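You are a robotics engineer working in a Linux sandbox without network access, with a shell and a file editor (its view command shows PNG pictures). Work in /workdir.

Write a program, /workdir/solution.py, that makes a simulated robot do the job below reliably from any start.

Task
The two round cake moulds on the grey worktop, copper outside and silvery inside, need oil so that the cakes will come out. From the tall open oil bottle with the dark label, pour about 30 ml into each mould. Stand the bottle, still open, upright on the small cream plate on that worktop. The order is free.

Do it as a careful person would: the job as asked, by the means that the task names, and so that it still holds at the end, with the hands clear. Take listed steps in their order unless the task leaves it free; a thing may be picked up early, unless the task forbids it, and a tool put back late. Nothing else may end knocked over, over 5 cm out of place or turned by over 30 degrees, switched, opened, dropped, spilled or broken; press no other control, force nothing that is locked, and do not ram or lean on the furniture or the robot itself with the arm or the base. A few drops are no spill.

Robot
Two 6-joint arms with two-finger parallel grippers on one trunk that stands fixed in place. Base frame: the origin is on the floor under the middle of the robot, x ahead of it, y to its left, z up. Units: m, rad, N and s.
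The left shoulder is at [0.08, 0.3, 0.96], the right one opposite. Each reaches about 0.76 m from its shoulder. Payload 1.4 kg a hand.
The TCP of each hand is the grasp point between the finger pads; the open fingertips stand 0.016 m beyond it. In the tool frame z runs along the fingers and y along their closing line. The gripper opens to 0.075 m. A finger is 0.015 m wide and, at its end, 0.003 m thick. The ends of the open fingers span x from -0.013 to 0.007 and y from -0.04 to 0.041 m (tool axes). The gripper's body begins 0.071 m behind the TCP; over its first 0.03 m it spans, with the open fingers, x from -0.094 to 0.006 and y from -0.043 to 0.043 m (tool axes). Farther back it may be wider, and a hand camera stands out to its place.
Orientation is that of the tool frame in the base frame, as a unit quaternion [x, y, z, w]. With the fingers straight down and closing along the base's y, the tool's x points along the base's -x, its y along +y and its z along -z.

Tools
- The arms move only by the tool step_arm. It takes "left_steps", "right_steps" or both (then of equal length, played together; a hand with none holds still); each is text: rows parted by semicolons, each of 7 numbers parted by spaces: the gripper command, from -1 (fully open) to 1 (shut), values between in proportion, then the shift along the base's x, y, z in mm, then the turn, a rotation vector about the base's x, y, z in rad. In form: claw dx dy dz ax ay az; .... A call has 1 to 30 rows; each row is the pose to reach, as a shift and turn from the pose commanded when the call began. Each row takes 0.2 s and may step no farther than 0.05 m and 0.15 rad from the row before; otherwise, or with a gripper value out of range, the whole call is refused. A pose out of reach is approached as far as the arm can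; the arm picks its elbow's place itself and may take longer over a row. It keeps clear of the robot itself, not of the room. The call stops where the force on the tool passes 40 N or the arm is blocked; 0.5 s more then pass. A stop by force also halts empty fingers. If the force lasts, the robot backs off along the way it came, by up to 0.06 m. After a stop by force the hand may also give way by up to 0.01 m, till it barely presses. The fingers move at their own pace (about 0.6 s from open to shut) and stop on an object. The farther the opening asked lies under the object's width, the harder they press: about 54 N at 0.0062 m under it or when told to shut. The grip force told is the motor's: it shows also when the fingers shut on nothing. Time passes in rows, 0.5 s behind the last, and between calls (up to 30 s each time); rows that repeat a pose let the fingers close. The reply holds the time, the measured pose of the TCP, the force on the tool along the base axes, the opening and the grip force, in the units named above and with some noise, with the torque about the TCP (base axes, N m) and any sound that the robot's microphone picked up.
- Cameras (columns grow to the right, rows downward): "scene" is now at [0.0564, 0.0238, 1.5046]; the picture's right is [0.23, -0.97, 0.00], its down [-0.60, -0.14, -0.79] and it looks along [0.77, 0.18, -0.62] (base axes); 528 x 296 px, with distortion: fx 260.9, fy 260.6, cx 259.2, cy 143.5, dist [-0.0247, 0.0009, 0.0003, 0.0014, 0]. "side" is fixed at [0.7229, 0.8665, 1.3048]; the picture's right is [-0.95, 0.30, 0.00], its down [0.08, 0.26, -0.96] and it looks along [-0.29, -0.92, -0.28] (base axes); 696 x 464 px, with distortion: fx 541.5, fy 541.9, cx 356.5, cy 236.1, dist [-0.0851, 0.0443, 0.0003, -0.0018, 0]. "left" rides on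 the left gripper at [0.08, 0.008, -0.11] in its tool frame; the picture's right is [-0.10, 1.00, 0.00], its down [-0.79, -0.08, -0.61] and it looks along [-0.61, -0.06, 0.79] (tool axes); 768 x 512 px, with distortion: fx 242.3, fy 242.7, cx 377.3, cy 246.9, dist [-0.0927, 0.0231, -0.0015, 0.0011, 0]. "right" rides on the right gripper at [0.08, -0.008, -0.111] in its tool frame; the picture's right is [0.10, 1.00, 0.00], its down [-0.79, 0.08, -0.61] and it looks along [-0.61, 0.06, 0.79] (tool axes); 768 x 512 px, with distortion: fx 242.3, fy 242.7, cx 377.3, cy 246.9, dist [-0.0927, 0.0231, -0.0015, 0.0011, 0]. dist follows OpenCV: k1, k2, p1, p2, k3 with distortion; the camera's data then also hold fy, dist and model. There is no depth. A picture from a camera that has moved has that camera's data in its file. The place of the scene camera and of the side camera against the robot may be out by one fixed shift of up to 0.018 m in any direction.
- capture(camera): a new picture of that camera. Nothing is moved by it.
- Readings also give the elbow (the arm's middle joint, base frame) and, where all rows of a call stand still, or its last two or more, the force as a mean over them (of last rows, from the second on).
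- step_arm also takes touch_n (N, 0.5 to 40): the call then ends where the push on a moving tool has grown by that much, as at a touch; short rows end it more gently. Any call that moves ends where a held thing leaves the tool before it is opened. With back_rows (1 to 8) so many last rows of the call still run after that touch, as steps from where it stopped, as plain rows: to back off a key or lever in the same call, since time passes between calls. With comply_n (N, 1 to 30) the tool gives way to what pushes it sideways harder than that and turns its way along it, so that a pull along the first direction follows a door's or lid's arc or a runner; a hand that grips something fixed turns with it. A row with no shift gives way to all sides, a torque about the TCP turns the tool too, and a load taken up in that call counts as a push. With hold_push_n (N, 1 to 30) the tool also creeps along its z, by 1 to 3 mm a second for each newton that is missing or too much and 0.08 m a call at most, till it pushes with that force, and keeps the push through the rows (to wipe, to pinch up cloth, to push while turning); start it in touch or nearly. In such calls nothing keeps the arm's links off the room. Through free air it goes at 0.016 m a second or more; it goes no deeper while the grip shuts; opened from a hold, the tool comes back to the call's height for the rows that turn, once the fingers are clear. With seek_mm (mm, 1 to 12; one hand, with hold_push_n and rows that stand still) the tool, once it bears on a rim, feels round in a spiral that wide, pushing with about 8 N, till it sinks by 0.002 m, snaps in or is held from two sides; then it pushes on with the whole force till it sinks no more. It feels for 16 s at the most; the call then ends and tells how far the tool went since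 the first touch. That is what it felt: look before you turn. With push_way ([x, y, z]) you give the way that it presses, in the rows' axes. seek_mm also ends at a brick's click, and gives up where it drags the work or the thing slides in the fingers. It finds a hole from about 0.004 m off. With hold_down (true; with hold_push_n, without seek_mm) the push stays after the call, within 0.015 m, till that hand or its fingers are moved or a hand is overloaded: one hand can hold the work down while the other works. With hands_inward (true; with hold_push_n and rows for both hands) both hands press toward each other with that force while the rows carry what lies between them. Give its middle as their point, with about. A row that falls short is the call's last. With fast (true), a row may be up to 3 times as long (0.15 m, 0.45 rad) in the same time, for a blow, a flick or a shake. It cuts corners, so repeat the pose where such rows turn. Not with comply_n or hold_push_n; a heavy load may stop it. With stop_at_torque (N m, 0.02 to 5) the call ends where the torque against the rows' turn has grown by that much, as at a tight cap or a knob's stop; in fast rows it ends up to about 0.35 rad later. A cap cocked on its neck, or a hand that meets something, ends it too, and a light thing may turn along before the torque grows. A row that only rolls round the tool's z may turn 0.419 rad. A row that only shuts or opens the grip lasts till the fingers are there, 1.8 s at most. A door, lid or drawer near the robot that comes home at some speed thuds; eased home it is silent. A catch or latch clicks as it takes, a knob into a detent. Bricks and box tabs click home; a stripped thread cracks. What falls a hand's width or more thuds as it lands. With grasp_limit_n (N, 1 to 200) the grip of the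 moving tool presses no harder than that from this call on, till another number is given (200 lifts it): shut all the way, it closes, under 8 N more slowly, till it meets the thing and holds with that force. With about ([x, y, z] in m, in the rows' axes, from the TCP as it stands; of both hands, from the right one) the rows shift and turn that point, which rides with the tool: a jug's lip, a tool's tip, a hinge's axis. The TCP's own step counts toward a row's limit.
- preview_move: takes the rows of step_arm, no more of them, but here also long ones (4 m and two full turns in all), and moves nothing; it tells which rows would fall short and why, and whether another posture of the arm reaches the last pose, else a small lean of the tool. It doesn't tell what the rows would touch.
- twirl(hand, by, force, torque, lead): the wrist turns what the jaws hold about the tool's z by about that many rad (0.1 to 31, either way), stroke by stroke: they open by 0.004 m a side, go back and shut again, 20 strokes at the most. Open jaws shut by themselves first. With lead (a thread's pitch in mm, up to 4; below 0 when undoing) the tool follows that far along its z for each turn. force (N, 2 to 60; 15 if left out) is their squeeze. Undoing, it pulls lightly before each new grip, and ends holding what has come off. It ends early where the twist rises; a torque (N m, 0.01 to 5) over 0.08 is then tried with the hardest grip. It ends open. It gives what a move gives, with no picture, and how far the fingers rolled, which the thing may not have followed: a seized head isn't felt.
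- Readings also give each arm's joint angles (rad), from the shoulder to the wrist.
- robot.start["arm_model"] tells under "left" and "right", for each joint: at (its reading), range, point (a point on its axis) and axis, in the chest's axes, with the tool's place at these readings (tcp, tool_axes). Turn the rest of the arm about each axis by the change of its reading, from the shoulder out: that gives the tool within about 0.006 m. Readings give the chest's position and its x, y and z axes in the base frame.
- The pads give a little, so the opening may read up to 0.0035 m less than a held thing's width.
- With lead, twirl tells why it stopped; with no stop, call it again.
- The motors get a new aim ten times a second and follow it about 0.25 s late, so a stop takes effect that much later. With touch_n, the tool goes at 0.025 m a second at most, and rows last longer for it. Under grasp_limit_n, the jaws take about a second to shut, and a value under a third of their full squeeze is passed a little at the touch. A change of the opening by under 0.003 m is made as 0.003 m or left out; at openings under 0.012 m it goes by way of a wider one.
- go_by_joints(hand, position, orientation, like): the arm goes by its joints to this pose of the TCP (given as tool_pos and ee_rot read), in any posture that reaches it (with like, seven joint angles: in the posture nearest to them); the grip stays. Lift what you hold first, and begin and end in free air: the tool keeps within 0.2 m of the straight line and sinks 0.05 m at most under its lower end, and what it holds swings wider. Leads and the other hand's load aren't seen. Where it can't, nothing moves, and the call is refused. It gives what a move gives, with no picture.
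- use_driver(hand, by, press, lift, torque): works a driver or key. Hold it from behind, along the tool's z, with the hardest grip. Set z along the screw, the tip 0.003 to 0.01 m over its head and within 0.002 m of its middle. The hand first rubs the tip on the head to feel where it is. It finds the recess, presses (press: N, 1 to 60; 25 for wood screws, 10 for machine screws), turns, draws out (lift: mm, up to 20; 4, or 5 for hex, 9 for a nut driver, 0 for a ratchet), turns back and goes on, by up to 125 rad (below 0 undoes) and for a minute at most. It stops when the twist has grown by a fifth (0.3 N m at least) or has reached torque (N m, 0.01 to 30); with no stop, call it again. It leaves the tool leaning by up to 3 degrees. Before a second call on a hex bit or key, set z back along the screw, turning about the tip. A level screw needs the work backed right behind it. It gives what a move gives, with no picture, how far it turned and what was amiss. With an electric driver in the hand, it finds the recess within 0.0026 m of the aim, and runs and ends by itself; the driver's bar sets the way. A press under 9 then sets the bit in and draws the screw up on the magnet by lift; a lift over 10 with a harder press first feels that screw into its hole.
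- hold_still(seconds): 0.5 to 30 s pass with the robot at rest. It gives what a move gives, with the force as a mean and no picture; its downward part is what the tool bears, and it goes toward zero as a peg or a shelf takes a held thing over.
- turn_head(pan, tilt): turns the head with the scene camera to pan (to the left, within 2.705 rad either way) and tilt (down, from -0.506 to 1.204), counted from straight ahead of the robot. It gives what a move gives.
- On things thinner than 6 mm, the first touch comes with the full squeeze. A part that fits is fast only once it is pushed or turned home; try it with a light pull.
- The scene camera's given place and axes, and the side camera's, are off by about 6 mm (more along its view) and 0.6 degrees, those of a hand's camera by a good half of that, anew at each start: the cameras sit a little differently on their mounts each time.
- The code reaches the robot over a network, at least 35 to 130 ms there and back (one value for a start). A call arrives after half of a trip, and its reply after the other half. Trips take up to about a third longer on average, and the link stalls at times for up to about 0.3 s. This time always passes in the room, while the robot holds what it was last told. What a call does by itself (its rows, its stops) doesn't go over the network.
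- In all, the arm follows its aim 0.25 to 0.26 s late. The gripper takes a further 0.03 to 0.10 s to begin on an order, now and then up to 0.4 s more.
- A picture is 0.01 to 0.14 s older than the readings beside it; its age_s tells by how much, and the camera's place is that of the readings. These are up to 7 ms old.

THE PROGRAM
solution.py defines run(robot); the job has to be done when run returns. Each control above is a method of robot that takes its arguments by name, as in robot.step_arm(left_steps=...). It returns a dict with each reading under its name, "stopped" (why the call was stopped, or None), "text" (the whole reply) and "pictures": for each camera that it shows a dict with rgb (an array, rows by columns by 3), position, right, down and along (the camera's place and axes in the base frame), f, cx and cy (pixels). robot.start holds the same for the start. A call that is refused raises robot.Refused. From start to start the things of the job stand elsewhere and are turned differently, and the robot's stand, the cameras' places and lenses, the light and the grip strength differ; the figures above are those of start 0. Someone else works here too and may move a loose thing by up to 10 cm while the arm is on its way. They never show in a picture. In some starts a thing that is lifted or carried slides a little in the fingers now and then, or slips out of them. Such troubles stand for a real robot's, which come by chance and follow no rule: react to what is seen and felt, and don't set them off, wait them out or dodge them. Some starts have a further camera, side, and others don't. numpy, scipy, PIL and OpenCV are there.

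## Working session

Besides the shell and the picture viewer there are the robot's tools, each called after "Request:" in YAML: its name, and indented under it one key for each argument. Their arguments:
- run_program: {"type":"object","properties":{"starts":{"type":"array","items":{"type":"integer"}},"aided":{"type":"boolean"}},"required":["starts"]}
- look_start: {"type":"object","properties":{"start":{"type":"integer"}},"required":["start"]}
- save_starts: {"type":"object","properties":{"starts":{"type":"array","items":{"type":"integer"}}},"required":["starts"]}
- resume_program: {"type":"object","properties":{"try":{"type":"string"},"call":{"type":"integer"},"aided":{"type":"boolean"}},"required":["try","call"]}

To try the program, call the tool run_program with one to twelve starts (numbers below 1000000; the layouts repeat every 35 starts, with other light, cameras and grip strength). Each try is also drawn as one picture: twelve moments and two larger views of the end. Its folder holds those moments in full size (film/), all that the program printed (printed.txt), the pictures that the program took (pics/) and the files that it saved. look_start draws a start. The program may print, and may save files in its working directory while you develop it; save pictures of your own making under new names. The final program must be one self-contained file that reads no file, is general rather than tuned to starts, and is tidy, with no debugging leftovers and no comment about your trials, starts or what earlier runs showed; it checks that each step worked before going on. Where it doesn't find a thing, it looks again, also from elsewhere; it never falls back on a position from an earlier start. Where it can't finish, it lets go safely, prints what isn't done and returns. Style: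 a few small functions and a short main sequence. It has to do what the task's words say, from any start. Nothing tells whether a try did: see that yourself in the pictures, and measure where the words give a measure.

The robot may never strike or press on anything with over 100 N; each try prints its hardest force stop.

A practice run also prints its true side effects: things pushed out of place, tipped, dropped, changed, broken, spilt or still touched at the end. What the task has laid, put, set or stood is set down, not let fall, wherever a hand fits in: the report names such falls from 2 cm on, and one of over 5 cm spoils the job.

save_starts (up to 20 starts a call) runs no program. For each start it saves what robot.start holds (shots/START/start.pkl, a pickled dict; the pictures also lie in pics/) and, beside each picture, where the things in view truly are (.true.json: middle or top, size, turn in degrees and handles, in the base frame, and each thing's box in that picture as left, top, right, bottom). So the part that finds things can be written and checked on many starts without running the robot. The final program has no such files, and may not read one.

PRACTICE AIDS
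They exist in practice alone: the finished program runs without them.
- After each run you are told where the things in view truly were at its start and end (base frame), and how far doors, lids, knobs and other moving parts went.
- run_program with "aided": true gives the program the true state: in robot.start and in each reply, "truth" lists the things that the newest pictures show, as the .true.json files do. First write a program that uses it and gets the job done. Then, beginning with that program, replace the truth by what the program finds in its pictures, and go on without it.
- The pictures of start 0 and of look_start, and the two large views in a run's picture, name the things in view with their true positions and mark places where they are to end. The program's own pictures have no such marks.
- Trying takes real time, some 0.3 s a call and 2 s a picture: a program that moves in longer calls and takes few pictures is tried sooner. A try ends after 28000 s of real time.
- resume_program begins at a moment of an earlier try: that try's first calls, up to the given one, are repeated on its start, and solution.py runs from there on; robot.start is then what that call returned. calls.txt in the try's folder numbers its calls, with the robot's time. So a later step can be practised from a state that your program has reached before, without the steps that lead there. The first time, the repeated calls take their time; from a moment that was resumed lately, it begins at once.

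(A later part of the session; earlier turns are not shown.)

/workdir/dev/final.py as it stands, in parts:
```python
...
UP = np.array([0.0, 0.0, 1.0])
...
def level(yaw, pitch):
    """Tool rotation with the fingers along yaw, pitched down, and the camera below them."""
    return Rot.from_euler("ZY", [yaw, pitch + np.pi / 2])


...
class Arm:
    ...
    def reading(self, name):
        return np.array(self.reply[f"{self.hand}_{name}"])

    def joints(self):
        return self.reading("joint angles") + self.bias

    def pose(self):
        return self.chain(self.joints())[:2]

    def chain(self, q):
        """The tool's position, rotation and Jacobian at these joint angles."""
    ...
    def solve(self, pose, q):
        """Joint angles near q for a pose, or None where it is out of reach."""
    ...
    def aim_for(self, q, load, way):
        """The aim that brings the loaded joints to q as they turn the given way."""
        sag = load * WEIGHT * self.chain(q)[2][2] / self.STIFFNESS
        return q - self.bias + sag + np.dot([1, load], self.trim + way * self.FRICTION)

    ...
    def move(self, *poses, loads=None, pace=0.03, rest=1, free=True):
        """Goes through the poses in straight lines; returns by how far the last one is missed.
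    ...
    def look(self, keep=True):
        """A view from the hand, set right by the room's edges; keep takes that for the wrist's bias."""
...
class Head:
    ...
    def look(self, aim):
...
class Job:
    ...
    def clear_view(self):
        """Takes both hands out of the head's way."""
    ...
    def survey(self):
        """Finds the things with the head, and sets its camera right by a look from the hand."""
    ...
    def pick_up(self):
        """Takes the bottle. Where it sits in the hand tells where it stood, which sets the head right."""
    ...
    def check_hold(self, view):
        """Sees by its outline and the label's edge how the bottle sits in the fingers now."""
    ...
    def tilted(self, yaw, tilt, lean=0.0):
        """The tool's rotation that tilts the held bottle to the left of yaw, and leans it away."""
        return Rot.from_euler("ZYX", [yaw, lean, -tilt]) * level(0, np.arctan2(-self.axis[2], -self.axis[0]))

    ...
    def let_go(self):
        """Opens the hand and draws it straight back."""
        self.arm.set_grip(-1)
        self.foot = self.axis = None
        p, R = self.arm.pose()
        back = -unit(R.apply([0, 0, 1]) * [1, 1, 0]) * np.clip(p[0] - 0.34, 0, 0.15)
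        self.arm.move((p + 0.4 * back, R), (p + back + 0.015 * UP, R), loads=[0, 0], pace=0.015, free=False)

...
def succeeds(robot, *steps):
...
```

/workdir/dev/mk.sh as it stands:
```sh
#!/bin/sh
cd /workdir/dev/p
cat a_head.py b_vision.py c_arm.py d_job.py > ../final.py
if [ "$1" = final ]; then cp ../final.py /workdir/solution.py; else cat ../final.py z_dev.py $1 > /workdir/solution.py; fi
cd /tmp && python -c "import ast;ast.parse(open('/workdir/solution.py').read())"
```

Request:
run_program:
  starts: [2004]
  aided: true

```text
start 2004: the program ran to its end; ended at 202 s after 118 calls; force stops 0; side effects: oil bottle is still touched; picture: runs/030_start2004/film.png
truly, at the start (base frame, m): oil bottle middle [0.68, -0.14, 1.059], turned -90.0 degrees; copper cake mould middle [0.64, 0.18, 0.931], turned -90.0 degrees; copper cake mould middle [0.62, 0.0, 0.931], turned -90.0 degrees; dessert plate middle [0.61, -0.28, 0.901], turned -90.0 degrees; lid middle [0.55, -0.12, 0.898], turned -90.0 degrees; hob four zone key middle [0.554, 0.54, 0.896], slid to -0.0 (shut 0.0, open 0.002); oven temperature dial middle [0.529, 0.55, 0.764], turned to 0.0 degrees (shut 0.0, open 260.0); hob three zone key middle [0.554, 0.58, 0.896], slid to -0.0 (shut 0.0, open 0.002); utensil drawer middle [0.706, -0.211, 0.753], slid to 0.0 (shut 0.0, open 0.359); cutlery drawer middle [0.706, 0.192, 0.753], slid to 0.0 (shut 0.0, open 0.359); hob two zone key middle [0.554, 0.62, 0.896], slid to -0.0 (shut 0.0, open 0.002); hob one zone key middle [0.554, 0.66, 0.896], slid to -0.0 (shut 0.0, open 0.002); tea towel middle [0.746, -0.407, 1.126], its own corners [[0.709, -0.453, 0.891], [0.651, -0.453, 0.951], [0.743, -0.403, 1.495], [0.711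, -0.341, 1.111]], 8% lying open; lamp button middle [0.815, 0.175, 0.908], slid to -0.0 (shut 0.0, open 0.004)
truly, at the end (base frame, m): oil bottle middle [0.444, -0.262, 1.265], turned -39.0 degrees; copper cake mould middle [0.64, 0.18, 0.931], turned -90.0 degrees; copper cake mould middle [0.62, 0.0, 0.931], turned -90.0 degrees; dessert plate middle [0.61, -0.28, 0.901], turned -90.0 degrees; hob four zone key middle [0.554, 0.54, 0.896], slid to -0.0 (shut 0.0, open 0.002); hob three zone key middle [0.554, 0.58, 0.896], slid to -0.0 (shut 0.0, open 0.002); hob two zone key middle [0.554, 0.62, 0.896], slid to -0.0 (shut 0.0, open 0.002); tea towel middle [0.746, -0.407, 1.126], its own corners [[0.709, -0.453, 0.891], [0.651, -0.453, 0.951], [0.743, -0.403, 1.495], [0.711, -0.341, 1.111]], 8% lying open; oven temperature dial middle [0.529, 0.55, 0.764], turned to 0.0 degrees (shut 0.0, open 260.0); lid middle [0.55, -0.12, 0.898], turned -90.0 degrees; hob one zone key middle [0.554, 0.66, 0.896], slid to -0.0 (shut 0.0, open 0.002)
truly, parts that move: hob four zone key slides from 0 (shut) to 2 (open) mm: -0 at the start, -0 to -0 on the way, -0 at the end; oven temperature dial turns from 0 (shut) to 260 (open) degrees: 0 at the start, 0 to 0 on the way, 0 at the end; hob three zone key slides from 0 (shut) to 2 (open) mm: -0 at the start, -0 to -0 on the way, -0 at the end; utensil drawer slides from 0 (shut) to 359 (open) mm: 0 at the start, 0 to 0 on the way, 0 at the end; cutlery drawer slides from 0 (shut) to 359 (open) mm: 0 at the start, 0 to 0 on the way, 0 at the end; hob two zone key slides from 0 (shut) to 2 (open) mm: -0 at the start, -0 to -0 on the way, -0 at the end; hob one zone key slides from 0 (shut) to 2 (open) mm: -0 at the start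, -0 to -0 on the way, -0 at the end; lamp button slides from 0 (shut) to 4 (open) mm: -0 at the start, -0 to -0 on the way, -0 at the end
eg true 60mm 13.4deg dq [-2.6 -0.1 -7.1 -1.7  1.2] true dq [-11.   -1.5   1. ] q6 61
    j5 ok read 36mm 8.2deg true 51mm 12.2deg dq [-1.1  0.1 -7.6 -1.7  1.2] true dq [-11.6  -1.5   1. ] q6 61
0.46 0.3 read 34mm 7.6deg true 50mm 11.6deg dq [-0.9  0.1 -7.1 -2.3  1.5] true dq [-11.1  -2.1   1.3] q6 68
    j24 ok read 50mm 9.9deg true 65mm 13.9deg dq [-2.7 -0.2 -7.4 -2.1  1.4] true dq [-11.4  -1.9   1.2] q6 67
    j5 STOP
0.46 0.2 read 32mm 7.5deg true 47mm 11.1deg dq [-2.2  0.4 -4.7 -6.3  0.8] true dq [-8.7 -6.1  0.6] q6 76
    j24 ok read 53mm 9.8deg true 67mm 13.6deg dq [-3.6 -0.9 -4.8 -5.7  0.8] true dq [-8.8 -5.5  0.7] q6 76
    j5 ok read 36mm 8.1deg true 51mm 11.8deg dq [-2.4  0.2 -5.4 -5.7  1. ] true dq [-9.4 -5.5  0.8] q6 76
0.46 0.1 STOP
bias [ 0.   0.   0.   0.   4.8 -0.3 -0.4]
0.58 0.6 read 30mm 6.7deg true 41mm 9.7deg dq [-1.4 -1.7  1.1 -8.1 -2.3] true dq [-3.7 -7.8 -1.9] q6 45
    j24 ok read 49mm 8.3deg true 61mm 11.8deg dq [-3.2 -2.2  1.  -8.1 -2.3] true dq [-3.8 -7.8 -1.9] q6 45
    j5 ok read 31mm 7.0deg true 43mm 10.2deg dq [-1.6 -1.4  0.4 -8.1 -2.2] true dq [-4.4 -7.8 -1.8] q6 45
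0.58 0.5 read 33mm 7.0deg true 45mm 10.1deg dq [-1.9 -0.9 -0.4 -8.5 -1. ] true dq [-5.2 -8.2 -0.6] q6 49
    j24 STOP
    j5 ok read 38mm 8.2deg true 49mm 11.2deg dq [ -2.5   0.7  -3.1 -11.1   0.7] true dq [ -7.9 -10.9   1.1] q6 51
0.58 0.5 read 37mm 8.3deg true 48mm 11.2deg dq [ -3.2   2.2  -4.4 -11.3   1.9] true dq [ -9.2 -11.    2.3] q6 54
    j24 STOP
    j5 ok read 46mm 8.3deg true 52mm 10.2deg dq [ -4.2   0.9   3.3 -14.   -3. ] true dq [ -1.6 -13.7  -2.6] q6 56
0.58 0.4 read 47mm 9.0deg true 54mm 10.8deg dq [ -4.8   2.3   0.7 -15.1  -0.3] true dq [ -4.1 -14.8   0.1] q6 61
    j24 STOP
    j5 ok read 59mm 7.3deg true 59mm 6.2deg dq [ -2.8  -5.2  16.7 -12.5  -8.4] true dq [ 11.9 -12.3  -8. ] q6 58
0.58 0.3 read 63mm 8.0deg true 66mm 7.7deg dq [ -5.8  -0.8  10.7 -15.9  -3.1] true dq [  5.9 -15.6  -2.7] q6 67
    j24 STOP
Trouble: the right hand didn't get where it was sent.
    j5 ok read 73mm 6.2deg true 75mm 5.4deg dq [ -4.9  -4.1  14.  -12.9  -2.6] true dq [  9.2 -12.6  -2.2] q6 64
0.58 0.3 read 109mm 25.9deg true 100mm 23.1deg dq [ -0.5 -16.9  45.5 -13.7 -29.2] true dq [ 40.7 -13.4 -28.8] q6 69
    j24 ok read 116mm 24.2deg true 111mm 22.0deg dq [ -2.3 -18.4  45.2 -13.9 -29.1] true dq [ 40.4 -13.6 -28.7] q6 69
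    j5 ok read 107mm 25.2deg true 99mm 22.7deg dq [ -1.  -16.8  44.4 -13.7 -29.1] true dq [ 39.6 -13.4 -28.7] q6 69
0.58 0.2 STOP
home the
home the
```

```bash
cd /workdir; cat runs/030_start2004/printed.txt | cut -c1-170
```

```text
Trouble: the right arm was stopped: stopped in row 6 (right hand): the arm was blocked; the commanded pose is now the measured one.
bias [ 0.   0.   0.   0.   4.  -0.2  0.2]
0.46 0.6 read 20mm 5.4deg true 33mm 9.4deg dq [-0.4 -0.4 -4.7 -2.2  0.5] true dq [-8.7 -2.1  0.3] q6 39
    j24 ok read 32mm 7.4deg true 44mm 11.4deg dq [-1.8 -0.3 -5.7 -2.2  0.8] true dq [-9.6 -2.1  0.6] q6 39
    j5 ok read 22mm 6.1deg true 35mm 10.1deg dq [-0.6  0.2 -6.1 -2.2  0.9] true dq [-10.1  -2.1   0.7] q6 39
0.46 0.5 read 20mm 5.5deg true 33mm 9.5deg dq [-0.3  0.2 -5.7 -2.2  0.8] true dq [-9.7 -2.   0.6] q6 44
    j24 ok read 40mm 8.7deg true 52mm 12.8deg dq [-2.1 -0.7 -6.3 -1.9  0.7] true dq [-10.2  -1.7   0.5] q6 43
    j5 ok read 25mm 6.6deg true 38mm 10.7deg dq [-0.9  0.4 -6.8 -1.7  1.2] true dq [-10.8  -1.5   1. ] q6 43
0.46 0.5 read 28mm 6.6deg true 41mm 10.7deg dq [-1.  -0.  -6.2 -1.7  1.1] true dq [-10.2  -1.6   0.9] q6 49
    j24 ok read 44mm 8.8deg true 57mm 12.9deg dq [-2.4 -0.8 -6.2 -1.7  1. ] true dq [-10.2  -1.6   0.8] q6 49
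    j5 ok read 28mm 7.2deg true 42mm 11.2deg dq [-1.   0.6 -7.4 -2.   1.3] true dq [-11.4  -1.9   1.1] q6 49
0.46 0.4 read 26mm 6.3deg true 40mm 10.3deg dq [-1.   0.5 -6.3 -1.9  1.1] true dq [-10.2  -1.7   0.9] q6 55
    j24 ok read 45mm 9.3deg true 58mm 13.3deg dq [-2.4 -0.2 -7.3 -2.3  1.4] true dq [-11.3  -2.1   1.2] q6 55
    j5 ok read 31mm 7.7deg true 45mm 11.7deg dq [-1.4  0.8 -7.6 -2.1  1.2] true dq [-11.6  -1.9   1. ] q6 55
0.46 0.3 read 33mm 7.4deg true 48mm 11.4deg dq [-1.4  0.2 -6.7 -1.7  1.2] true dq [-10.7  -1.5   1. ] q6 61
    j24 ok read 46mm 9.4deg true 60mm 13.4deg dq [-2.6 -0.1 -7.1 -1.7  1.2] true dq [-11.   -1.5   1. ] q6 61
    j5 ok read 36mm 8.2deg true 51mm 12.2deg dq [-1.1  0.1 -7.6 -1.7  1.2] true dq [-11.6  -1.5   1. ] q6 61
0.46 0.3 read 34mm 7.6deg true 50mm 11.6deg dq [-0.9  0.1 -7.1 -2.3  1.5] true dq [-11.1  -2.1   1.3] q6 68
    j24 ok read 50mm 9.9deg true 65mm 13.9deg dq [-2.7 -0.2 -7.4 -2.1  1.4] true dq [-11.4  -1.9   1.2] q6 67
    j5 STOP
0.46 0.2 read 32mm 7.5deg true 47mm 11.1deg dq [-2.2  0.4 -4.7 -6.3  0.8] true dq [-8.7 -6.1  0.6] q6 76
    j24 ok read 53mm 9.8deg true 67mm 13.6deg dq [-3.6 -0.9 -4.8 -5.7  0.8] true dq [-8.8 -5.5  0.7] q6 76
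    j5 ok read 36mm 8.1deg true 51mm 11.8deg dq [-2.4  0.2 -5.4 -5.7  1. ] true dq [-9.4 -5.5  0.8] q6 76
0.46 0.1 STOP
bias [ 0.   0.   0.   0.   4.8 -0.3 -0.4]
0.58 0.6 read 30mm 6.7deg true 41mm 9.7deg dq [-1.4 -1.7  1.1 -8.1 -2.3] true dq [-3.7 -7.8 -1.9] q6 45
    j24 ok read 49mm 8.3deg true 61mm 11.8deg dq [-3.2 -2.2  1.  -8.1 -2.3] true dq [-3.8 -7.8 -1.9] q6 45
    j5 ok read 31mm 7.0deg true 43mm 10.2deg dq [-1.6 -1.4  0.4 -8.1 -2.2] true dq [-4.4 -7.8 -1.8] q6 45
0.58 0.5 read 33mm 7.0deg true 45mm 10.1deg dq [-1.9 -0.9 -0.4 -8.5 -1. ] true dq [-5.2 -8.2 -0.6] q6 49
    j24 STOP
    j5 ok read 38mm 8.2deg true 49mm 11.2deg dq [ -2.5   0.7  -3.1 -11.1   0.7] true dq [ -7.9 -10.9   1.1] q6 51
0.58 0.5 read 37mm 8.3deg true 48mm 11.2deg dq [ -3.2   2.2  -4.4 -11.3   1.9] true dq [ -9.2 -11.    2.3] q6 54
    j24 STOP
    j5 ok read 46mm 8.3deg true 52mm 10.2deg dq [ -4.2   0.9   3.3 -14.   -3. ] true dq [ -1.6 -13.7  -2.6] q6 56
0.58 0.4 read 47mm 9.0deg true 54mm 10.8deg dq [ -4.8   2.3   0.7 -15.1  -0.3] true dq [ -4.1 -14.8   0.1] q6 61
    j24 STOP
    j5 ok read 59mm 7.3deg true 59mm 6.2deg dq [ -2.8  -5.2  16.7 -12.5  -8.4] true dq [ 11.9 -12.3  -8. ] q6 58
0.58 0.3 read 63mm 8.0deg true 66mm 7.7deg dq [ -5.8  -0.8  10.7 -15.9  -3.1] true dq [  5.9 -15.6  -2.7] q6 67
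    j24 STOP
Trouble: the right hand didn't get where it was sent.
    j5 ok read 73mm 6.2deg true 75mm 5.4deg dq [ -4.9  -4.1  14.  -12.9  -2.6] true dq [  9.2 -12.6  -2.2] q6 64
0.58 0.3 read 109mm 25.9deg true 100mm 23.1deg dq [ -0.5 -16.9  45.5 -13.7 -29.2] true dq [ 40.7 -13.4 -28.8] q6 69
    j24 ok read 116mm 24.2deg true 111mm 22.0deg dq [ -2.3 -18.4  45.2 -13.9 -29.1] true dq [ 40.4 -13.6 -28.7] q6 69
    j5 ok read 107mm 25.2deg true 99mm 22.7deg dq [ -1.  -16.8  44.4 -13.7 -29.1] true dq [ 39.6 -13.4 -28.7] q6 69
0.58 0.2 STOP
home the
home the
```

```bash
cd /workdir; cat > dev/p/e4.py <<'E'
def experiment(robot):
    job = Job(robot); arm = job.arm
    print({k: np.round(v, 4).tolist() for k, v in arm.model.items()})
    job.clear_view(); job.survey()
    job.lift = lambda yaw: None
    job.pick_up()
    p, R = arm.pose()
    succeeds(robot, lambda: arm.move(arm.pose(), (np.r_[p[:2], 1.2], R), (np.array([0.56, -0.3, 1.2]), level(0, 0.1)), loads=[1, 1, 1]))
    P = np.array([0.56, -0.3, 1.2]), level(0, 0.1)
    def call(name, both=False, tail=None, **kw):
        q = arm.joints(); goal = arm.solve(P, q)
        # the aim after a stop in free air
        if arm.adrift: arm.aim = arm.aim_for(q, 1, -arm.LIFTING); arm.adrift = False
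        a = arm.aim_for(goal, 1, arm.LIFTING)
        aims = list(np.linspace(arm.aim, a, 6)[1:]) + [a] * 2
        if tail is not None: aims += [a + np.radians(t) for t in tail]
        p0, R0, _ = arm.chain(arm.aim)
        rows = [(1, *(p - p0) * 1000, *(R * R0.inv()).as_rotvec()) for p, R, _ in map(arm.chain, aims)]
        text = ";".join(" ".join(f"{x:.5f}" for x in row) for row in rows)
        if both: kw['left_steps'] = ';'.join(['-1 0 0 0 0 0 0'] * len(rows))
        t0 = arm.reply['time_s']
        try: arm.reply = robot.step_arm(right_steps=text, **kw)
        except robot.Refused as e: print(name, 'refused', e); return
        arm.aim = aims[-1]
        q = arm.reading('joint angles')
        print(name, str(arm.reply['stopped'])[:60], 'dt %.1f' % (arm.reply['time_s'] - t0), 'err', (arm.pose()[0] - P[0]) * 1e3, 'dq', np.degrees(arm.aim - q)[[1, 3, 4, 5, 6]])
        if arm.reply['stopped']: arm.adrift = True
    for _ in range(2):
        call('plain'); call('plain')
        call('fast', fast=True); call('plain')
        call('comply', comply_n=30); call('plain')
        call('touch', touch_n=40); call('plain')
        call('torque', stop_at_torque=5); call('plain')
        call('both', both=True); call('plain')
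        call('about', about=[0, 0, 0]); call('plain')
        call('roll', tail=[[0, 0, 0, 0, 0, 0, 8]]); call('plain')
        call('j1', tail=[[3, 0, 0, 0, 0, 0, 0]]); call('plain')
        call('j5', tail=[[0, 0, 0, 0, 3, 0, 0]]); call('plain')
        call('j5b', tail=[[0, 0, 0, 0, 7, 0, 0]]); call('plain')
        goal = arm.solve(P, arm.joints()); a = arm.aim_for(goal, 1, arm.LIFTING); p, R, _ = arm.chain(a)
        try:
            arm.reply = robot.go_by_joints(hand='right', position=p.tolist(), orientation=R.as_quat().tolist(), like=a.tolist())
            print('joints', arm.reply['stopped'], 'err', (arm.pose()[0] - P[0]) * 1e3, 'dq', np.degrees(a - arm.reading('joint angles')), arm.reply['text'][:200]); arm.adrift = True
        except robot.Refused as e: print('refused', e)
E
sh dev/mk.sh e4.py
```

```text
(no output)
```

Request:
run_program:
  starts: [2004]
  aided: true

```text
start 2004: the program crashed; ended at 0 s after 0 calls; force stops 0; side effects: none; picture: runs/031_start2004/film.png
truly, at the start (base frame, m): oil bottle middle [0.68, -0.14, 1.059], turned -90.0 degrees; copper cake mould middle [0.64, 0.18, 0.931], turned -90.0 degrees; copper cake mould middle [0.62, 0.0, 0.931], turned -90.0 degrees; dessert plate middle [0.61, -0.28, 0.901], turned -90.0 degrees; lid middle [0.55, -0.12, 0.898], turned -90.0 degrees; hob four zone key middle [0.554, 0.54, 0.896], slid to -0.0 (shut 0.0, open 0.002); oven temperature dial middle [0.529, 0.55, 0.764], turned to 0.0 degrees (shut 0.0, open 260.0); hob three zone key middle [0.554, 0.58, 0.896], slid to -0.0 (shut 0.0, open 0.002); utensil drawer middle [0.706, -0.211, 0.753], slid to 0.0 (shut 0.0, open 0.359); cutlery drawer middle [0.706, 0.192, 0.753], slid to 0.0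 (shut 0.0, open 0.359); hob two zone key middle [0.554, 0.62, 0.896], slid to -0.0 (shut 0.0, open 0.002); hob one zone key middle [0.554, 0.66, 0.896], slid to -0.0 (shut 0.0, open 0.002); tea towel middle [0.746, -0.407, 1.126], its own corners [[0.709, -0.453, 0.891], [0.651, -0.453, 0.951], [0.743, -0.403, 1.495], [0.711, -0.341, 1.111]], 8% lying open; lamp button middle [0.815, 0.175, 0.908], slid to -0.0 (shut 0.0, open 0.004)
truly, at the end (base frame, m): oil bottle middle [0.68, -0.14, 1.059], turned -90.0 degrees; copper cake mould middle [0.64, 0.18, 0.931], turned -90.0 degrees; copper cake mould middle [0.62, 0.0, 0.931], turned -90.0 degrees; dessert plate middle [0.61, -0.28, 0.901], turned -90.0 degrees; lid middle [0.55, -0.12, 0.898], turned -90.0 degrees; hob four zone key middle [0.554, 0.54, 0.896], slid to -0.0 (shut 0.0, open 0.002); oven temperature dial middle [0.529, 0.55, 0.764], turned to 0.0 degrees (shut 0.0, open 260.0); hob three zone key middle [0.554, 0.58, 0.896], slid to -0.0 (shut 0.0, open 0.002); utensil drawer middle [0.706, -0.211, 0.753], slid to 0.0 (shut 0.0, open 0.359); cutlery drawer middle [0.706, 0.192, 0.753], slid to 0.0 (shut 0.0, open 0.359); hob two zone key middle [0.554, 0.62, 0.896], slid to -0.0 (shut 0.0, open 0.002); hob one zone key middle [0.554, 0.66, 0.896], slid to -0.0 (shut 0.0, open 0.002); tea towel middle [0.746, -0.407, 1.126], its own corners [[0.709, -0.453, 0.891], [0.651, -0.453, 0.951], [0.743, -0.403, 1.495], [0.711, -0.341, 1.111]], 8% lying open; lamp button middle [0.815, 0.175, 0.908], slid to -0.0 (shut 0.0, open 0.004)
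truly, parts that move: hob four zone key slides from 0 (shut) to 2 (open) mm: -0 at the start, -0 to -0 on the way, -0 at the end; oven temperature dial turns from 0 (shut) to 260 (open) degrees: 0 at the start, 0 to 0 on the way, 0 at the end; hob three zone key slides from 0 (shut) to 2 (open) mm: -0 at the start, -0 to -0 on the way, -0 at the end; utensil drawer slides from 0 (shut) to 359 (open) mm: 0 at the start, 0 to 0 on the way, 0 at the end; cutlery drawer slides from 0 (shut) to 359 (open) mm: 0 at the start, 0 to 0 on the way, 0 at the end; hob two zone key slides from 0 (shut) to 2 (open) mm: -0 at the start, -0 to -0 on the way, -0 at the end; hob one zone key slides from 0 (shut) to 2 (open) mm: -0 at the start, -0 to -0 on the way, -0 at the end; lamp button slides from 0 (shut) to 4 (open) mm: -0 at the start, -0 to -0 on the way, -0 at the end
Traceback (most recent call last):
numpy._core._exceptions._UFuncOutputCastingError: Cannot cast ufunc 'multiply' output from dtype('float64') to dtype('bool') with casting rule 'same_kind'

During handling of the above exception, another exception occurred:

Traceback (most recent call last):
  File "solution.py", line 942, in run
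    try: (experiment if 'experiment' in globals() else _run)(Spy(robot))
         ~~~~~~~~~~~~~~~~~~~~~~~~~~~~~~~~~~~~~~~~~~~~~~~~~~~^^^^^^^^^^^^
  File "solution.py", line 946, in experiment
    print({k: np.round(v, 4).tolist() for k, v in arm.model.items()})
              ~~~~~~~~^^^^^^
numpy._core._exceptions._UFuncOutputCastingError: Cannot cast ufunc 'multiply' output from dtype('float64') to dtype('bool') with casting rule 'same_kind'
```

```bash
cd /workdir; cat runs/031_start2004/printed.txt | cut -c1-900
```

```text
Traceback (most recent call last):
numpy._core._exceptions._UFuncOutputCastingError: Cannot cast ufunc 'multiply' output from dtype('float64') to dtype('bool') with casting rule 'same_kind'

During handling of the above exception, another exception occurred:

Traceback (most recent call last):
  File "solution.py", line 942, in run
    try: (experiment if 'experiment' in globals() else _run)(Spy(robot))
         ~~~~~~~~~~~~~~~~~~~~~~~~~~~~~~~~~~~~~~~~~~~~~~~~~~~^^^^^^^^^^^^
  File "solution.py", line 946, in experiment
    print({k: np.round(v, 4).tolist() for k, v in arm.model.items()})
              ~~~~~~~~^^^^^^
numpy._core._exceptions._UFuncOutputCastingError: Cannot cast ufunc 'multiply' output from dtype('float64') to dtype('bool') with casting rule 'same_kind'
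```

```bash
cd /workdir; sed -i 's/np.round(v, 4).tolist()/v.tolist()/' dev/p/e4.py; sh dev/mk.sh e4.py
```

```text
(no output)
```

Request:
run_program:
  starts: [2004]
  aided: true

```text
start 2004: the program ran to its end; ended at 177 s after 69 calls; force stops 0; side effects: oil bottle is still touched; picture: runs/032_start2004/film.png
truly, at the start (base frame, m): oil bottle middle [0.68, -0.14, 1.059], turned -90.0 degrees; copper cake mould middle [0.64, 0.18, 0.931], turned -90.0 degrees; copper cake mould middle [0.62, 0.0, 0.931], turned -90.0 degrees; dessert plate middle [0.61, -0.28, 0.901], turned -90.0 degrees; lid middle [0.55, -0.12, 0.898], turned -90.0 degrees; hob four zone key middle [0.554, 0.54, 0.896], slid to -0.0 (shut 0.0, open 0.002); oven temperature dial middle [0.529, 0.55, 0.764], turned to 0.0 degrees (shut 0.0, open 260.0); hob three zone key middle [0.554, 0.58, 0.896], slid to -0.0 (shut 0.0, open 0.002); utensil drawer middle [0.706, -0.211, 0.753], slid to 0.0 (shut 0.0, open 0.359); cutlery drawer middle [0.706, 0.192, 0.753], slid to 0.0 (shut 0.0, open 0.359); hob two zone key middle [0.554, 0.62, 0.896], slid to -0.0 (shut 0.0, open 0.002); hob one zone key middle [0.554, 0.66, 0.896], slid to -0.0 (shut 0.0, open 0.002); tea towel middle [0.746, -0.407, 1.126], its own corners [[0.709, -0.453, 0.891], [0.651, -0.453, 0.951], [0.743, -0.403, 1.495], [0.711, -0.341, 1.111]], 8% lying open; lamp button middle [0.815, 0.175, 0.908], slid to -0.0 (shut 0.0, open 0.004)
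truly, at the end (base frame, m): oil bottle middle [0.578, -0.296, 1.254], turned -100.0 degrees; copper cake mould middle [0.64, 0.18, 0.931], turned -90.0 degrees; copper cake mould middle [0.62, 0.0, 0.931], turned -90.0 degrees; dessert plate middle [0.61, -0.28, 0.901], turned -90.0 degrees; tea towel middle [0.746, -0.407, 1.126], its own corners [[0.709, -0.453, 0.891], [0.651, -0.453, 0.951], [0.743, -0.403, 1.495], [0.711, -0.341, 1.111]], 8% lying open; hob four zone key middle [0.554, 0.54, 0.896], slid to -0.0 (shut 0.0, open 0.002); hob three zone key middle [0.554, 0.58, 0.896], slid to -0.0 (shut 0.0, open 0.002); hob two zone key middle [0.554, 0.62, 0.896], slid to -0.0 (shut 0.0, open 0.002); oven temperature dial middle [0.529, 0.55, 0.764], turned to 0.0 degrees (shut 0.0, open 260.0); lid middle [0.55, -0.12, 0.898], turned -90.0 degrees; hob one zone key middle [0.554, 0.66, 0.896], slid to -0.0 (shut 0.0, open 0.002); kitchen roll middle [0.8, -0.065, 1.002], turned -90.0 degrees; mug middle [0.906, -0.273, 0.942], turned -70.0 degrees; bottle stopper middle [0.875, -0.15, 0.909], turned -90.0 degrees
truly, parts that move: hob four zone key slides from 0 (shut) to 2 (open) mm: -0 at the start, -0 to -0 on the way, -0 at the end; oven temperature dial turns from 0 (shut) to 260 (open) degrees: 0 at the start, 0 to 0 on the way, 0 at the end; hob three zone key slides from 0 (shut) to 2 (open) mm: -0 at the start, -0 to -0 on the way, -0 at the end; utensil drawer slides from 0 (shut) to 359 (open) mm: 0 at the start, 0 to 0 on the way, 0 at the end; cutlery drawer slides from 0 (shut) to 359 (open) mm: 0 at the start, 0 to 0 on the way, 0 at the end; hob two zone key slides from 0 (shut) to 2 (open) mm: -0 at the start, -0 to -0 on the way, -0 at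 the end; hob one zone key slides from 0 (shut) to 2 (open) mm: -0 at the start, -0 to -0 on the way, -0 at the end; lamp button slides from 0 (shut) to 4 (open) mm: -0 at the start, -0 to -0 on the way, -0 at the end
ght hand): the arm was blocked; the comm dt 2.5 err [ -5.    2.4 -27.4] dq [ -3.8  -4.  -12.8  -0.1  -0. ]
touch stopped in row 7 (right hand): the arm was blocked; the comm dt 4.5 err [ -5.6   1.7 -29.1] dq [ -3.8  -3.9 -13.4  -0.   -0.1]
plain stopped in row 7 (right hand): the arm was blocked; the comm dt 2.6 err [ -5.4   1.  -28. ] dq [ -3.8  -3.8 -13.3   0.1  -0.1]
torque stopped in row 7 (right hand): the arm was blocked; the comm dt 2.5 err [ -6.3   2.  -26.6] dq [ -3.5  -4.  -13.1   0.1  -0.1]
plain stopped in row 7 (right hand): the arm was blocked; the comm dt 2.5 err [ -5.2   2.3 -28. ] dq [ -3.8  -3.9 -13.1   0.2  -0.1]
both stopped in row 7 (right hand): the arm was blocked; the comm dt 2.5 err [ -5.    2.7 -28.2] dq [ -3.9  -3.7 -13.4  -0.   -0.1]
plain stopped in row 7 (right hand): the arm was blocked; the comm dt 2.6 err [ -6.3   1.6 -28.5] dq [ -3.7  -4.  -13.3  -0.   -0. ]
about stopped in row 7 (right hand): the arm was blocked; the comm dt 2.5 err [ -4.6   1.8 -28.2] dq [ -4.1  -3.5 -13.5  -0.   -0.2]
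plain stopped in row 7 (right hand): the arm was blocked; the comm dt 2.5 err [ -5.9   2.1 -27.4] dq [ -3.8  -3.5 -13.8   0.1  -0.2]
roll stopped in row 8 (right hand): the arm was blocked; the comm dt 2.7 err [ -5.    8.2 -26.7] dq [ -3.8  -3.9 -13.    0.2   0.2]
plain stopped in row 7 (right hand): the arm was blocked; the comm dt 2.6 err [ -7.3   2.7 -27.1] dq [ -3.4  -4.2 -13.2   0.2  -0.6]
j1 stopped in row 8 (right hand): the arm was blocked; the comm dt 2.7 err [ -5.6  25.8 -26.1] dq [ -3.8  -3.7 -13.1  -0.1  -0.2]
plain stopped in row 7 (right hand): the arm was blocked; the comm dt 2.5 err [ -5.4   5.1 -23.8] dq [ -3.7  -3.6 -13.   -0.   -0.1]
j5 stopped in row 8 (right hand): the arm was blocked; the comm dt 2.7 err [ -9.2   3.1 -34.5] dq [ -3.7  -3.9 -12.1  -0.2  -0.1]
plain stopped in row 7 (right hand): the arm was blocked; the comm dt 2.6 err [ -3.8   2.2 -26.7] dq [ -4.2  -3.1 -13.6  -0.2  -0.1]
j5b stopped in row 8 (right hand): the arm was blocked; the comm dt 2.7 err [-16.4   2.5 -47. ] dq [ -3.7  -3.5 -12.2  -0.   -0.1]
plain stopped in row 7 (right hand): the arm was blocked; the comm dt 2.5 err [ -3.9   3.1 -26.1] dq [ -4.1  -3.3 -13.3   0.1  -0.2]
joints None err [-1.4  2.5 16.3] dq [-0.  -2.7  0.  -2.4 -7.5  0.2 -0.2] time_s: 177.4
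left_tool_pos: [0.2549, 0.4572, 0.9656]
left_ee_rot: [0.002, 1.0, -0.009, -0.017]
left_wrist_force: [0.5, -0.1, 0.6]
left_ft_torque: [0.0, -0.01, 0.01]
left_opening: 0.075
left_grasp_for
```

```bash
cd /workdir; cat runs/032_start2004/printed.txt | cut -c1-1000
```

```text
{'at': [-0.00593, 0.46827, 0.0, 1.63136, 1.0383, 1.57708, -0.00436], 'range': [[-2.58309, 3.01942], [-1.53589, 2.05949], [0.0, 0.0], [0.03491, 3.05433], [-1.53589, 1.53589], [0.03491, 3.10669], [-2.05949, 2.05949]], 'point': [[0.06, -0.3, -0.0409], [0.08, -0.3001, 0.0], [0.08, -0.3001, 0.0], [0.1992, -0.3008, 0.2356], [0.441, -0.3022, 0.1638], [0.4807, -0.3025, 0.0899], [0.4414, -0.3024, 0.0545]], 'axis': [[0.0, 0.0, 1.0], [0.0058, 1.0, 0.0], [0.0, 0.0, 0.0], [0.0058, 1.0, 0.0], [0.0058, 1.0, 0.0], [-1.0, 0.0058, -0.0038], [0.0037, -0.0062, -1.0]], 'slides': [False, False, False, False, False, False, False], 'tcp': [0.3979, -0.3032, -0.0767], 'tool_axes': [[-1.0, 0.0014, -0.0037], [0.0015, 1.0, -0.0062], [0.0037, -0.0062, -1.0]]}
plain stopped in row 7 (right hand): the arm was blocked; the comm dt 2.6 err [ -6.5  -0.2 -25.1] dq [ -3.8  -2.9 -14.5   0.9  -0. ]
plain stopped in row 7 (right hand): the arm was blocked; the comm dt 2.5 err [ -7.2   1.4 -25.3] dq [ -3.4  -3.8 -13.5  -0.1  -0. ]
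fast stopped in row 7 (right hand): the arm was blocked; the comm dt 2.5 err [ -5.5   1.2 -30. ] dq [ -3.9  -3.8 -13.6  -0.2  -0.1]
plain stopped in row 7 (right hand): the arm was blocked; the comm dt 2.5 err [ -7.    2.7 -26.7] dq [ -3.5  -3.8 -13.6  -0.3  -0. ]
comply stopped in row 7 (right hand): the arm was blocked; the comm dt 2.5 err [ -5.5   2.4 -30.1] dq [ -3.9  -3.8 -13.6  -0.1  -0. ]
plain stopped in row 7 (right hand): the arm was blocked; the comm dt 2.6 err [ -5.7   2.6 -28.8] dq [ -3.7  -4.3 -12.8  -0.1  -0.2]
touch stopped in row 7 (right hand): the arm was blocked; the comm dt 4.6 err [ -3.7   2.4 -28.8] dq [ -4.1  -3.8 -12.9   0.2  -0.2]
plain stopped in row 7 (right hand): the arm was blocked; the comm dt 2.5 err [ -4.7   1.4 -27. ] dq [ -3.9  -3.6 -13.2   0.2  -0.2]
torque stopped in row 7 (right hand): the arm was blocked; the comm dt 2.5 err [ -4.6   2.4 -28.5] dq [ -3.9  -3.9 -13.    0.2  -0.2]
plain stopped in row 7 (right hand): the arm was blocked; the comm dt 2.5 err [ -5.7   1.8 -28.5] dq [ -3.8  -3.9 -13.3   0.3  -0.2]
both stopped in row 7 (right hand): the arm was blocked; the comm dt 2.6 err [ -5.5   1.7 -28.2] dq [ -3.8  -3.8 -13.4   0.3  -0.1]
plain stopped in row 7 (right hand): the arm was blocked; the comm dt 2.5 err [ -6.9   1.9 -29.3] dq [ -3.7  -3.9 -13.8   0.4  -0.2]
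about stopped in row 7 (right hand): the arm was blocked; the comm dt 2.5 err [ -5.5   2.7 -28.4] dq [ -3.9  -3.5 -13.8   0.3  -0.2]
plain stopped in row 7 (right hand): the arm was blocked; the comm dt 2.5 err [ -4.4   2.  -25.6] dq [ -3.9  -3.5 -13.1   0.1  -0.1]
roll stopped in row 8 (right hand): the arm was blocked; the comm dt 2.7 err [ -5.6   7.4 -24.7] dq [ -3.7  -3.7 -13.2  -0.1   0.2]
plain stopped in row 7 (right hand): the arm was blocked; the comm dt 2.6 err [ -6.    2.3 -27. ] dq [ -3.7  -3.9 -13.2   0.1  -0.5]
j1 stopped in row 8 (right hand): the arm was blocked; the comm dt 2.7 err [ -5.6  26.8 -27.5] dq [ -3.9  -3.6 -13.3  -0.1  -0.2]
plain stopped in row 7 (right hand): the arm was blocked; the comm dt 2.5 err [ -5.4   6.2 -28.5] dq [ -3.8  -4.1 -13.   -0.   -0.2]
j5 stopped in row 8 (right hand): the arm was blocked; the comm dt 2.7 err [ -7.7   2.6 -32.1] dq [ -3.9  -3.3 -12.2  -0.   -0.1]
plain stopped in row 7 (right hand): the arm was blocked; the comm dt 2.6 err [ -6.7   1.9 -25. ] dq [ -3.4  -4.1 -12.9   0.4  -0.2]
j5b stopped in row 8 (right hand): the arm was blocked; the comm dt 2.7 err [-14.5   2.3 -47. ] dq [ -3.8  -3.7 -11.5   0.2  -0.2]
plain stopped in row 7 (right hand): the arm was blocked; the comm dt 2.5 err [ -4.8   1.8 -28.3] dq [ -3.8  -4.1 -12.8   0.3  -0.2]
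joints None err [-0.4  0.6 13.1] dq [ 0.1 -3.   0.  -2.6 -7.4 -0.1 -0.2] time_s: 118.2
left_tool_pos: [0.255, 0.4571, 0.9656]
left_ee_rot: [0.003, 1.0, -0.009, -0.017]
left_wrist_force: [1.5, 0.2, -0.3]
left_ft_torque: [0.0, 0.0, -0.02]
left_opening: 0.075
left_grasp_force
plain stopped in row 7 (right hand): the arm was blocked; the comm dt 2.5 err [-8.4  1.5 -0.7] dq [ -2.6  -2.  -12.8  -0.1  -0.1]
plain stopped in row 7 (right hand): the arm was blocked; the comm dt 2.5 err [ -6.7   1.4 -24.5] dq [ -3.7  -3.2 -14.   -0.1  -0. ]
fast stopped in row 7 (right hand): the arm was blocked; the comm dt 2.6 err [ -6.2   1.5 -28.8] dq [ -3.8  -3.6 -13.9  -0.1  -0.1]
plain stopped in row 7 (right hand): the arm was blocked; the comm dt 2.5 err [ -5.1   2.2 -28.2] dq [ -3.9  -3.6 -13.5  -0.2  -0.1]
comply stopped in row 7 (right hand): the arm was blocked; the comm dt 2.5 err [ -5.    2.1 -28.3] dq [ -3.8  -4.  -12.9  -0.2  -0. ]
plain stopped in row 7 (right hand): the arm was blocked; the comm dt 2.5 err [ -5.    2.4 -27.4] dq [ -3.8  -4.  -12.8  -0.1  -0. ]
touch stopped in row 7 (right hand): the arm was blocked; the comm dt 4.5 err [ -5.6   1.7 -29.1] dq [ -3.8  -3.9 -13.4  -0.   -0.1]
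plain stopped in row 7 (right hand): the arm was blocked; the comm dt 2.6 err [ -5.4   1.  -28. ] dq [ -3.8  -3.8 -13.3   0.1  -0.1]
torque stopped in row 7 (right hand): the arm was blocked; the comm dt 2.5 err [ -6.3   2.  -26.6] dq [ -3.5  -4.  -13.1   0.1  -0.1]
plain stopped in row 7 (right hand): the arm was blocked; the comm dt 2.5 err [ -5.2   2.3 -28. ] dq [ -3.8  -3.9 -13.1   0.2  -0.1]
both stopped in row 7 (right hand): the arm was blocked; the comm dt 2.5 err [ -5.    2.7 -28.2] dq [ -3.9  -3.7 -13.4  -0.   -0.1]
plain stopped in row 7 (right hand): the arm was blocked; the comm dt 2.6 err [ -6.3   1.6 -28.5] dq [ -3.7  -4.  -13.3  -0.   -0. ]
about stopped in row 7 (right hand): the arm was blocked; the comm dt 2.5 err [ -4.6   1.8 -28.2] dq [ -4.1  -3.5 -13.5  -0.   -0.2]
plain stopped in row 7 (right hand): the arm was blocked; the comm dt 2.5 err [ -5.9   2.1 -27.4] dq [ -3.8  -3.5 -13.8   0.1  -0.2]
roll stopped in row 8 (right hand): the arm was blocked; the comm dt 2.7 err [ -5.    8.2 -26.7] dq [ -3.8  -3.9 -13.    0.2   0.2]
plain stopped in row 7 (right hand): the arm was blocked; the comm dt 2.6 err [ -7.3   2.7 -27.1] dq [ -3.4  -4.2 -13.2   0.2  -0.6]
j1 stopped in row 8 (right hand): the arm was blocked; the comm dt 2.7 err [ -5.6  25.8 -26.1] dq [ -3.8  -3.7 -13.1  -0.1  -0.2]
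plain stopped in row 7 (right hand): the arm was blocked; the comm dt 2.5 err [ -5.4   5.1 -23.8] dq [ -3.7  -3.6 -13.   -0.   -0.1]
j5 stopped in row 8 (right hand): the arm was blocked; the comm dt 2.7 err [ -9.2   3.1 -34.5] dq [ -3.7  -3.9 -12.1  -0.2  -0.1]
plain stopped in row 7 (right hand): the arm was blocked; the comm dt 2.6 err [ -3.8   2.2 -26.7] dq [ -4.2  -3.1 -13.6  -0.2  -0.1]
j5b stopped in row 8 (right hand): the arm was blocked; the comm dt 2.7 err [-16.4   2.5 -47. ] dq [ -3.7  -3.5 -12.2  -0.   -0.1]
plain stopped in row 7 (right hand): the arm was blocked; the comm dt 2.5 err [ -3.9   3.1 -26.1] dq [ -4.1  -3.3 -13.3   0.1  -0.2]
joints None err [-1.4  2.5 16.3] dq [-0.  -2.7  0.  -2.4 -7.5  0.2 -0.2] time_s: 177.4
left_tool_pos: [0.2549, 0.4572, 0.9656]
left_ee_rot: [0.002, 1.0, -0.009, -0.017]
left_wrist_force: [0.5, -0.1, 0.6]
left_ft_torque: [0.0, -0.01, 0.01]
left_opening: 0.075
left_grasp_for
```

```bash
cd /workdir; cat > dev/p/e4.py <<'E'
def experiment(robot):
    job = Job(robot); arm = job.arm
    job.clear_view(); job.survey()
    job.lift = lambda yaw: None
    job.pick_up()
    def go(name, P, way=1, load=1):
        q0 = arm.reading('joint angles')
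        goal = arm.solve(P, arm.joints()); a = arm.aim_for(goal, load, way * arm.LIFTING); p, R, _ = arm.chain(a); t0 = arm.reply['time_s']
        try: arm.reply = robot.go_by_joints(hand='right', position=p.tolist(), orientation=R.as_quat().tolist(), like=a.tolist())
        except robot.Refused as e: print(name, 'refused', e); return
        arm.aim = a; q = arm.reading('joint angles')
        print(name, arm.reply['stopped'], 'dt %.1f' % (arm.reply['time_s'] - t0), 'err', (arm.pose()[0] - P[0]) * 1e3, 'dq', np.degrees(a - q)[[0, 1, 3, 4, 5, 6]], 'moved', np.degrees(q - q0)[[0, 1, 3, 4, 5, 6]], arm.reply['right_opening'], [k for k in arm.reply if k not in robot.start])
    p, R = arm.pose(); p = p.copy()
    go('load', (p, R)); go('up', (p + 0.055 * UP, R)); go('same', (p + 0.055 * UP, R)); go('ease', (p + 0.055 * UP, R), -1); go('same', (p + 0.055 * UP, R), -1)
    arm.load = 1; job.check_hold(arm.look())
    go('up', (p + 0.12 * UP, R)); go('ease', (p + 0.12 * UP, R), -1); job.check_hold(arm.look())
    P = lambda z: (np.array([0.56, -0.3, z]), level(0, 0.1))
    go('far', P(1.2)); go('ease', P(1.2), -1); job.check_hold(arm.look())
    for z in (1.19, 1.18, 1.17, 1.168, 1.166, 1.164): go('down', P(z), -1)
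    go('same', P(1.164), -1)
    go('tilt', (np.array([0.52, -0.16, 1.13]), job.tilted(-0.15, 0.8, -0.1)))
    go('back', P(1.2)); job.check_hold(arm.look())
    go('over', (p + 0.12 * UP, R))
    for z in (0.04, 0.025, 0.012, 0, -0.012, -0.024): go('set %.3f' % z, (p + z * UP, R), -1)
    go('unload', (arm.pose()[0], R), -1, 0); arm.load = 0
    arm.look()
    job.let_go()
E
sh dev/mk.sh e4.py
```

```text
(no output)
```

Request:
run_program:
  starts: [2004]
  aided: true

```text
start 2004: the program ran to its end; ended at 80 s after 53 calls; force stops 0; side effects: none; picture: runs/033_start2004/film.png
truly, at the start (base frame, m): oil bottle middle [0.68, -0.14, 1.059], turned -90.0 degrees; copper cake mould middle [0.64, 0.18, 0.931], turned -90.0 degrees; copper cake mould middle [0.62, 0.0, 0.931], turned -90.0 degrees; dessert plate middle [0.61, -0.28, 0.901], turned -90.0 degrees; lid middle [0.55, -0.12, 0.898], turned -90.0 degrees; hob four zone key middle [0.554, 0.54, 0.896], slid to -0.0 (shut 0.0, open 0.002); oven temperature dial middle [0.529, 0.55, 0.764], turned to 0.0 degrees (shut 0.0, open 260.0); hob three zone key middle [0.554, 0.58, 0.896], slid to -0.0 (shut 0.0, open 0.002); utensil drawer middle [0.706, -0.211, 0.753], slid to 0.0 (shut 0.0, open 0.359); cutlery drawer middle [0.706, 0.192, 0.753], slid to 0.0 (shut 0.0, open 0.359); hob two zone key middle [0.554, 0.62, 0.896], slid to -0.0 (shut 0.0, open 0.002); hob one zone key middle [0.554, 0.66, 0.896], slid to -0.0 (shut 0.0, open 0.002); tea towel middle [0.746, -0.407, 1.126], its own corners [[0.709, -0.453, 0.891], [0.651, -0.453, 0.951], [0.743, -0.403, 1.495], [0.711, -0.341, 1.111]], 8% lying open; lamp button middle [0.815, 0.175, 0.908], slid to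 -0.0 (shut 0.0, open 0.004)
truly, at the end (base frame, m): oil bottle middle [0.686, -0.137, 1.059], turned -89.0 degrees; copper cake mould middle [0.64, 0.18, 0.931], turned -90.0 degrees; copper cake mould middle [0.62, 0.0, 0.931], turned -90.0 degrees; dessert plate middle [0.61, -0.28, 0.901], turned -90.0 degrees; lid middle [0.55, -0.12, 0.898], turned -90.0 degrees; kitchen roll middle [0.8, -0.065, 1.002], turned -90.0 degrees; hob four zone key middle [0.554, 0.54, 0.896], slid to -0.0 (shut 0.0, open 0.002); utensil drawer middle [0.706, -0.211, 0.753], slid to 0.0 (shut 0.0, open 0.359); hob three zone key middle [0.554, 0.58, 0.896], slid to -0.0 (shut 0.0, open 0.002); tea towel middle [0.746, -0.407, 1.126], its own corners [[0.709, -0.453, 0.891], [0.651, -0.453, 0.951], [0.743, -0.403, 1.495], [0.711, -0.341, 1.111]], 8% lying open; hob two zone key middle [0.554, 0.62, 0.896], slid to -0.0 (shut 0.0, open 0.002); oven temperature dial middle [0.529, 0.55, 0.764], turned to 0.0 degrees (shut 0.0, open 260.0); bottle stopper middle [0.875, -0.15, 0.909], turned -90.0 degrees; hob one zone key middle [0.554, 0.66, 0.896], slid to -0.0 (shut 0.0, open 0.002); mug middle [0.906, -0.273, 0.942], turned -70.0 degrees; dark tray middle [0.93, -0.24, 0.898], turned -90.0 degrees
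truly, parts that move: hob four zone key slides from 0 (shut) to 2 (open) mm: -0 at the start, -0 to -0 on the way, -0 at the end; oven temperature dial turns from 0 (shut) to 260 (open) degrees: 0 at the start, 0 to 0 on the way, 0 at the end; hob three zone key slides from 0 (shut) to 2 (open) mm: -0 at the start, -0 to -0 on the way, -0 at the end; utensil drawer slides from 0 (shut) to 359 (open) mm: 0 at the start, 0 to 0 on the way, 0 at the end; cutlery drawer slides from 0 (shut) to 359 (open) mm: 0 at the start, 0 to 0 on the way, 0 at the end; hob two zone key slides from 0 (shut) to 2 (open) mm: -0 at the start, -0 to -0 on the way, -0 at the end; hob one zone key slides from 0 (shut) to 2 (open) mm: -0 at the start, -0 to -0 on the way, -0 at the end; lamp button slides from 0 (shut) to 4 (open) mm: -0 at the start, -0 to -0 on the way, -0 at the end
ase None dt 0.9 err [-0.6 -0.6 -2.4] dq [-0.1 -1.2 -1.  -5.9  0.2  0. ] moved [-0.3  0.4  1.   1.9 -1.7 -0.6] 0.0606 []
far None dt 1.5 err [-9.3 -3.7 44.1] dq [ 0.3 -0.8 -0.2 -6.8 -0.5  0.2] moved [-16.8 -28.7  16.9   4.4  -6.8  -0.7] 0.0606 []
ease None dt 0.9 err [  0.9  -1.1 -14.1] dq [-0.1 -1.5 -1.4 -6.7 -0.2 -0.2] moved [-0.3  2.8  3.3  1.8 -1.8 -0.3] 0.0606 []
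down None dt 1.2 err [  0.8  -1.  -18.4] dq [-0.1 -1.7 -1.5 -7.1 -0.4 -0.4] moved [ 0.1 -0.1  2.7 -1.7  0.   0. ] 0.0606 []
down None dt 0.9 err [  1.3  -0.3 -20.1] dq [-0.1 -1.9 -1.4 -7.3  0.  -0.3] moved [-0.1  0.   2.4 -2.1 -0.5 -0.1] 0.0606 []
down None dt 0.9 err [  1.   -0.4 -19.4] dq [-0.1 -2.  -1.  -7.7 -0.  -0.3] moved [ 0.  -0.1  2.1 -1.9  0.1  0. ] 0.0606 []
down None dt 0.8 err [  1.2  -0.3 -19.7] dq [-0.1 -2.  -1.1 -7.5  0.  -0.3] moved [ 0.   0.   0.6 -0.6 -0.1  0. ] 0.0606 []
down None dt 0.8 err [  1.2  -0.3 -19.5] dq [-0.1 -2.  -1.1 -7.5  0.  -0.3] moved [ 0.   0.   0.4 -0.4  0.   0. ] 0.0606 []
down None dt 0.8 err [  1.1  -0.3 -20. ] dq [-0.1 -2.  -1.1 -7.5  0.  -0.3] moved [ 0.   0.   0.5 -0.5  0.   0. ] 0.0604 []
same None dt 0.9 err [  1.1  -0.3 -20. ] dq [-0.1 -2.  -1.1 -7.5  0.  -0.3] moved [0. 0. 0. 0. 0. 0.] 0.0604 []
tilt None dt 1.2 err [-5.8  1.3 23.7] dq [-0.3 -1.1 -0.8 -5.9  0.3 -1.5] moved [ 35.8   6.6   2.5 -19.   52.3 -42.9] 0.0604 []
back None dt 1.2 err [-1.3 -1.7 15. ] dq [ 0.2 -2.3 -2.6 -5.9 -0.3  0.2] moved [-35.3  -7.7 -12.1  23.7 -50.3  43.1] 0.0606 []
over None dt 1.5 err [-4.   5.  13.3] dq [-0.4 -2.3 -3.4 -6.   0.3  0.2] moved [ 17.6  26.2 -19.   -5.4   7.6   1.1] 0.0606 []
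set 0.040 None dt 1.0 err [ -3.4  -0.7 -25.1] dq [-0.2 -2.3 -1.7 -7.3  0.1 -0.1] moved [ -0.9   3.9  16.1 -14.2  -1.4  -0.4] 0.0606 []
set 0.025 None dt 0.9 err [ -2.7  -0.4 -10.8] dq [-0.2 -1.5 -1.1 -7.   0.1 -0.1] moved [ 0.   0.1  1.6 -3.4  0.   0. ] 0.0606 []
set 0.012 None dt 0.8 err [-2.3 -0.3 -9.2] dq [-0.2 -1.5 -1.  -6.8  0.1 -0.1] moved [ 0.   0.9  1.6 -2.8  0.   0. ] 0.0606 []
set 0.000 None dt 0.9 err [-1.3 -0.   1.3] dq [-0.2 -0.9 -0.8 -6.1  0.1 -0.1] moved [ 0.   0.4  1.2 -3.1  0.   0. ] 0.0606 []
set -0.012 None dt 0.8 err [ 0.6  0.9 13.9] dq [-0.2 -0.5 -0.4 -4.9  0.2 -0.1] moved [ 0.   0.6  1.  -3.6 -0.1  0. ] 0.0606 []
set -0.024 None dt 0.8 err [ 2.4  1.1 24.1] dq [-0.2 -0.1 -0.2 -3.8  0.1 -0.1] moved [ 0.   0.8  0.9 -3.4  0.1  0. ] 0.0606 []
unload None dt 0.9 err [ 0.9  0.4 -1.1] dq [-0.2  0.2  0.1  1.8  0.1 -0.2] moved [ 0.  -0.1 -2.4  5.3  0.   0.1] 0.0604 []
```

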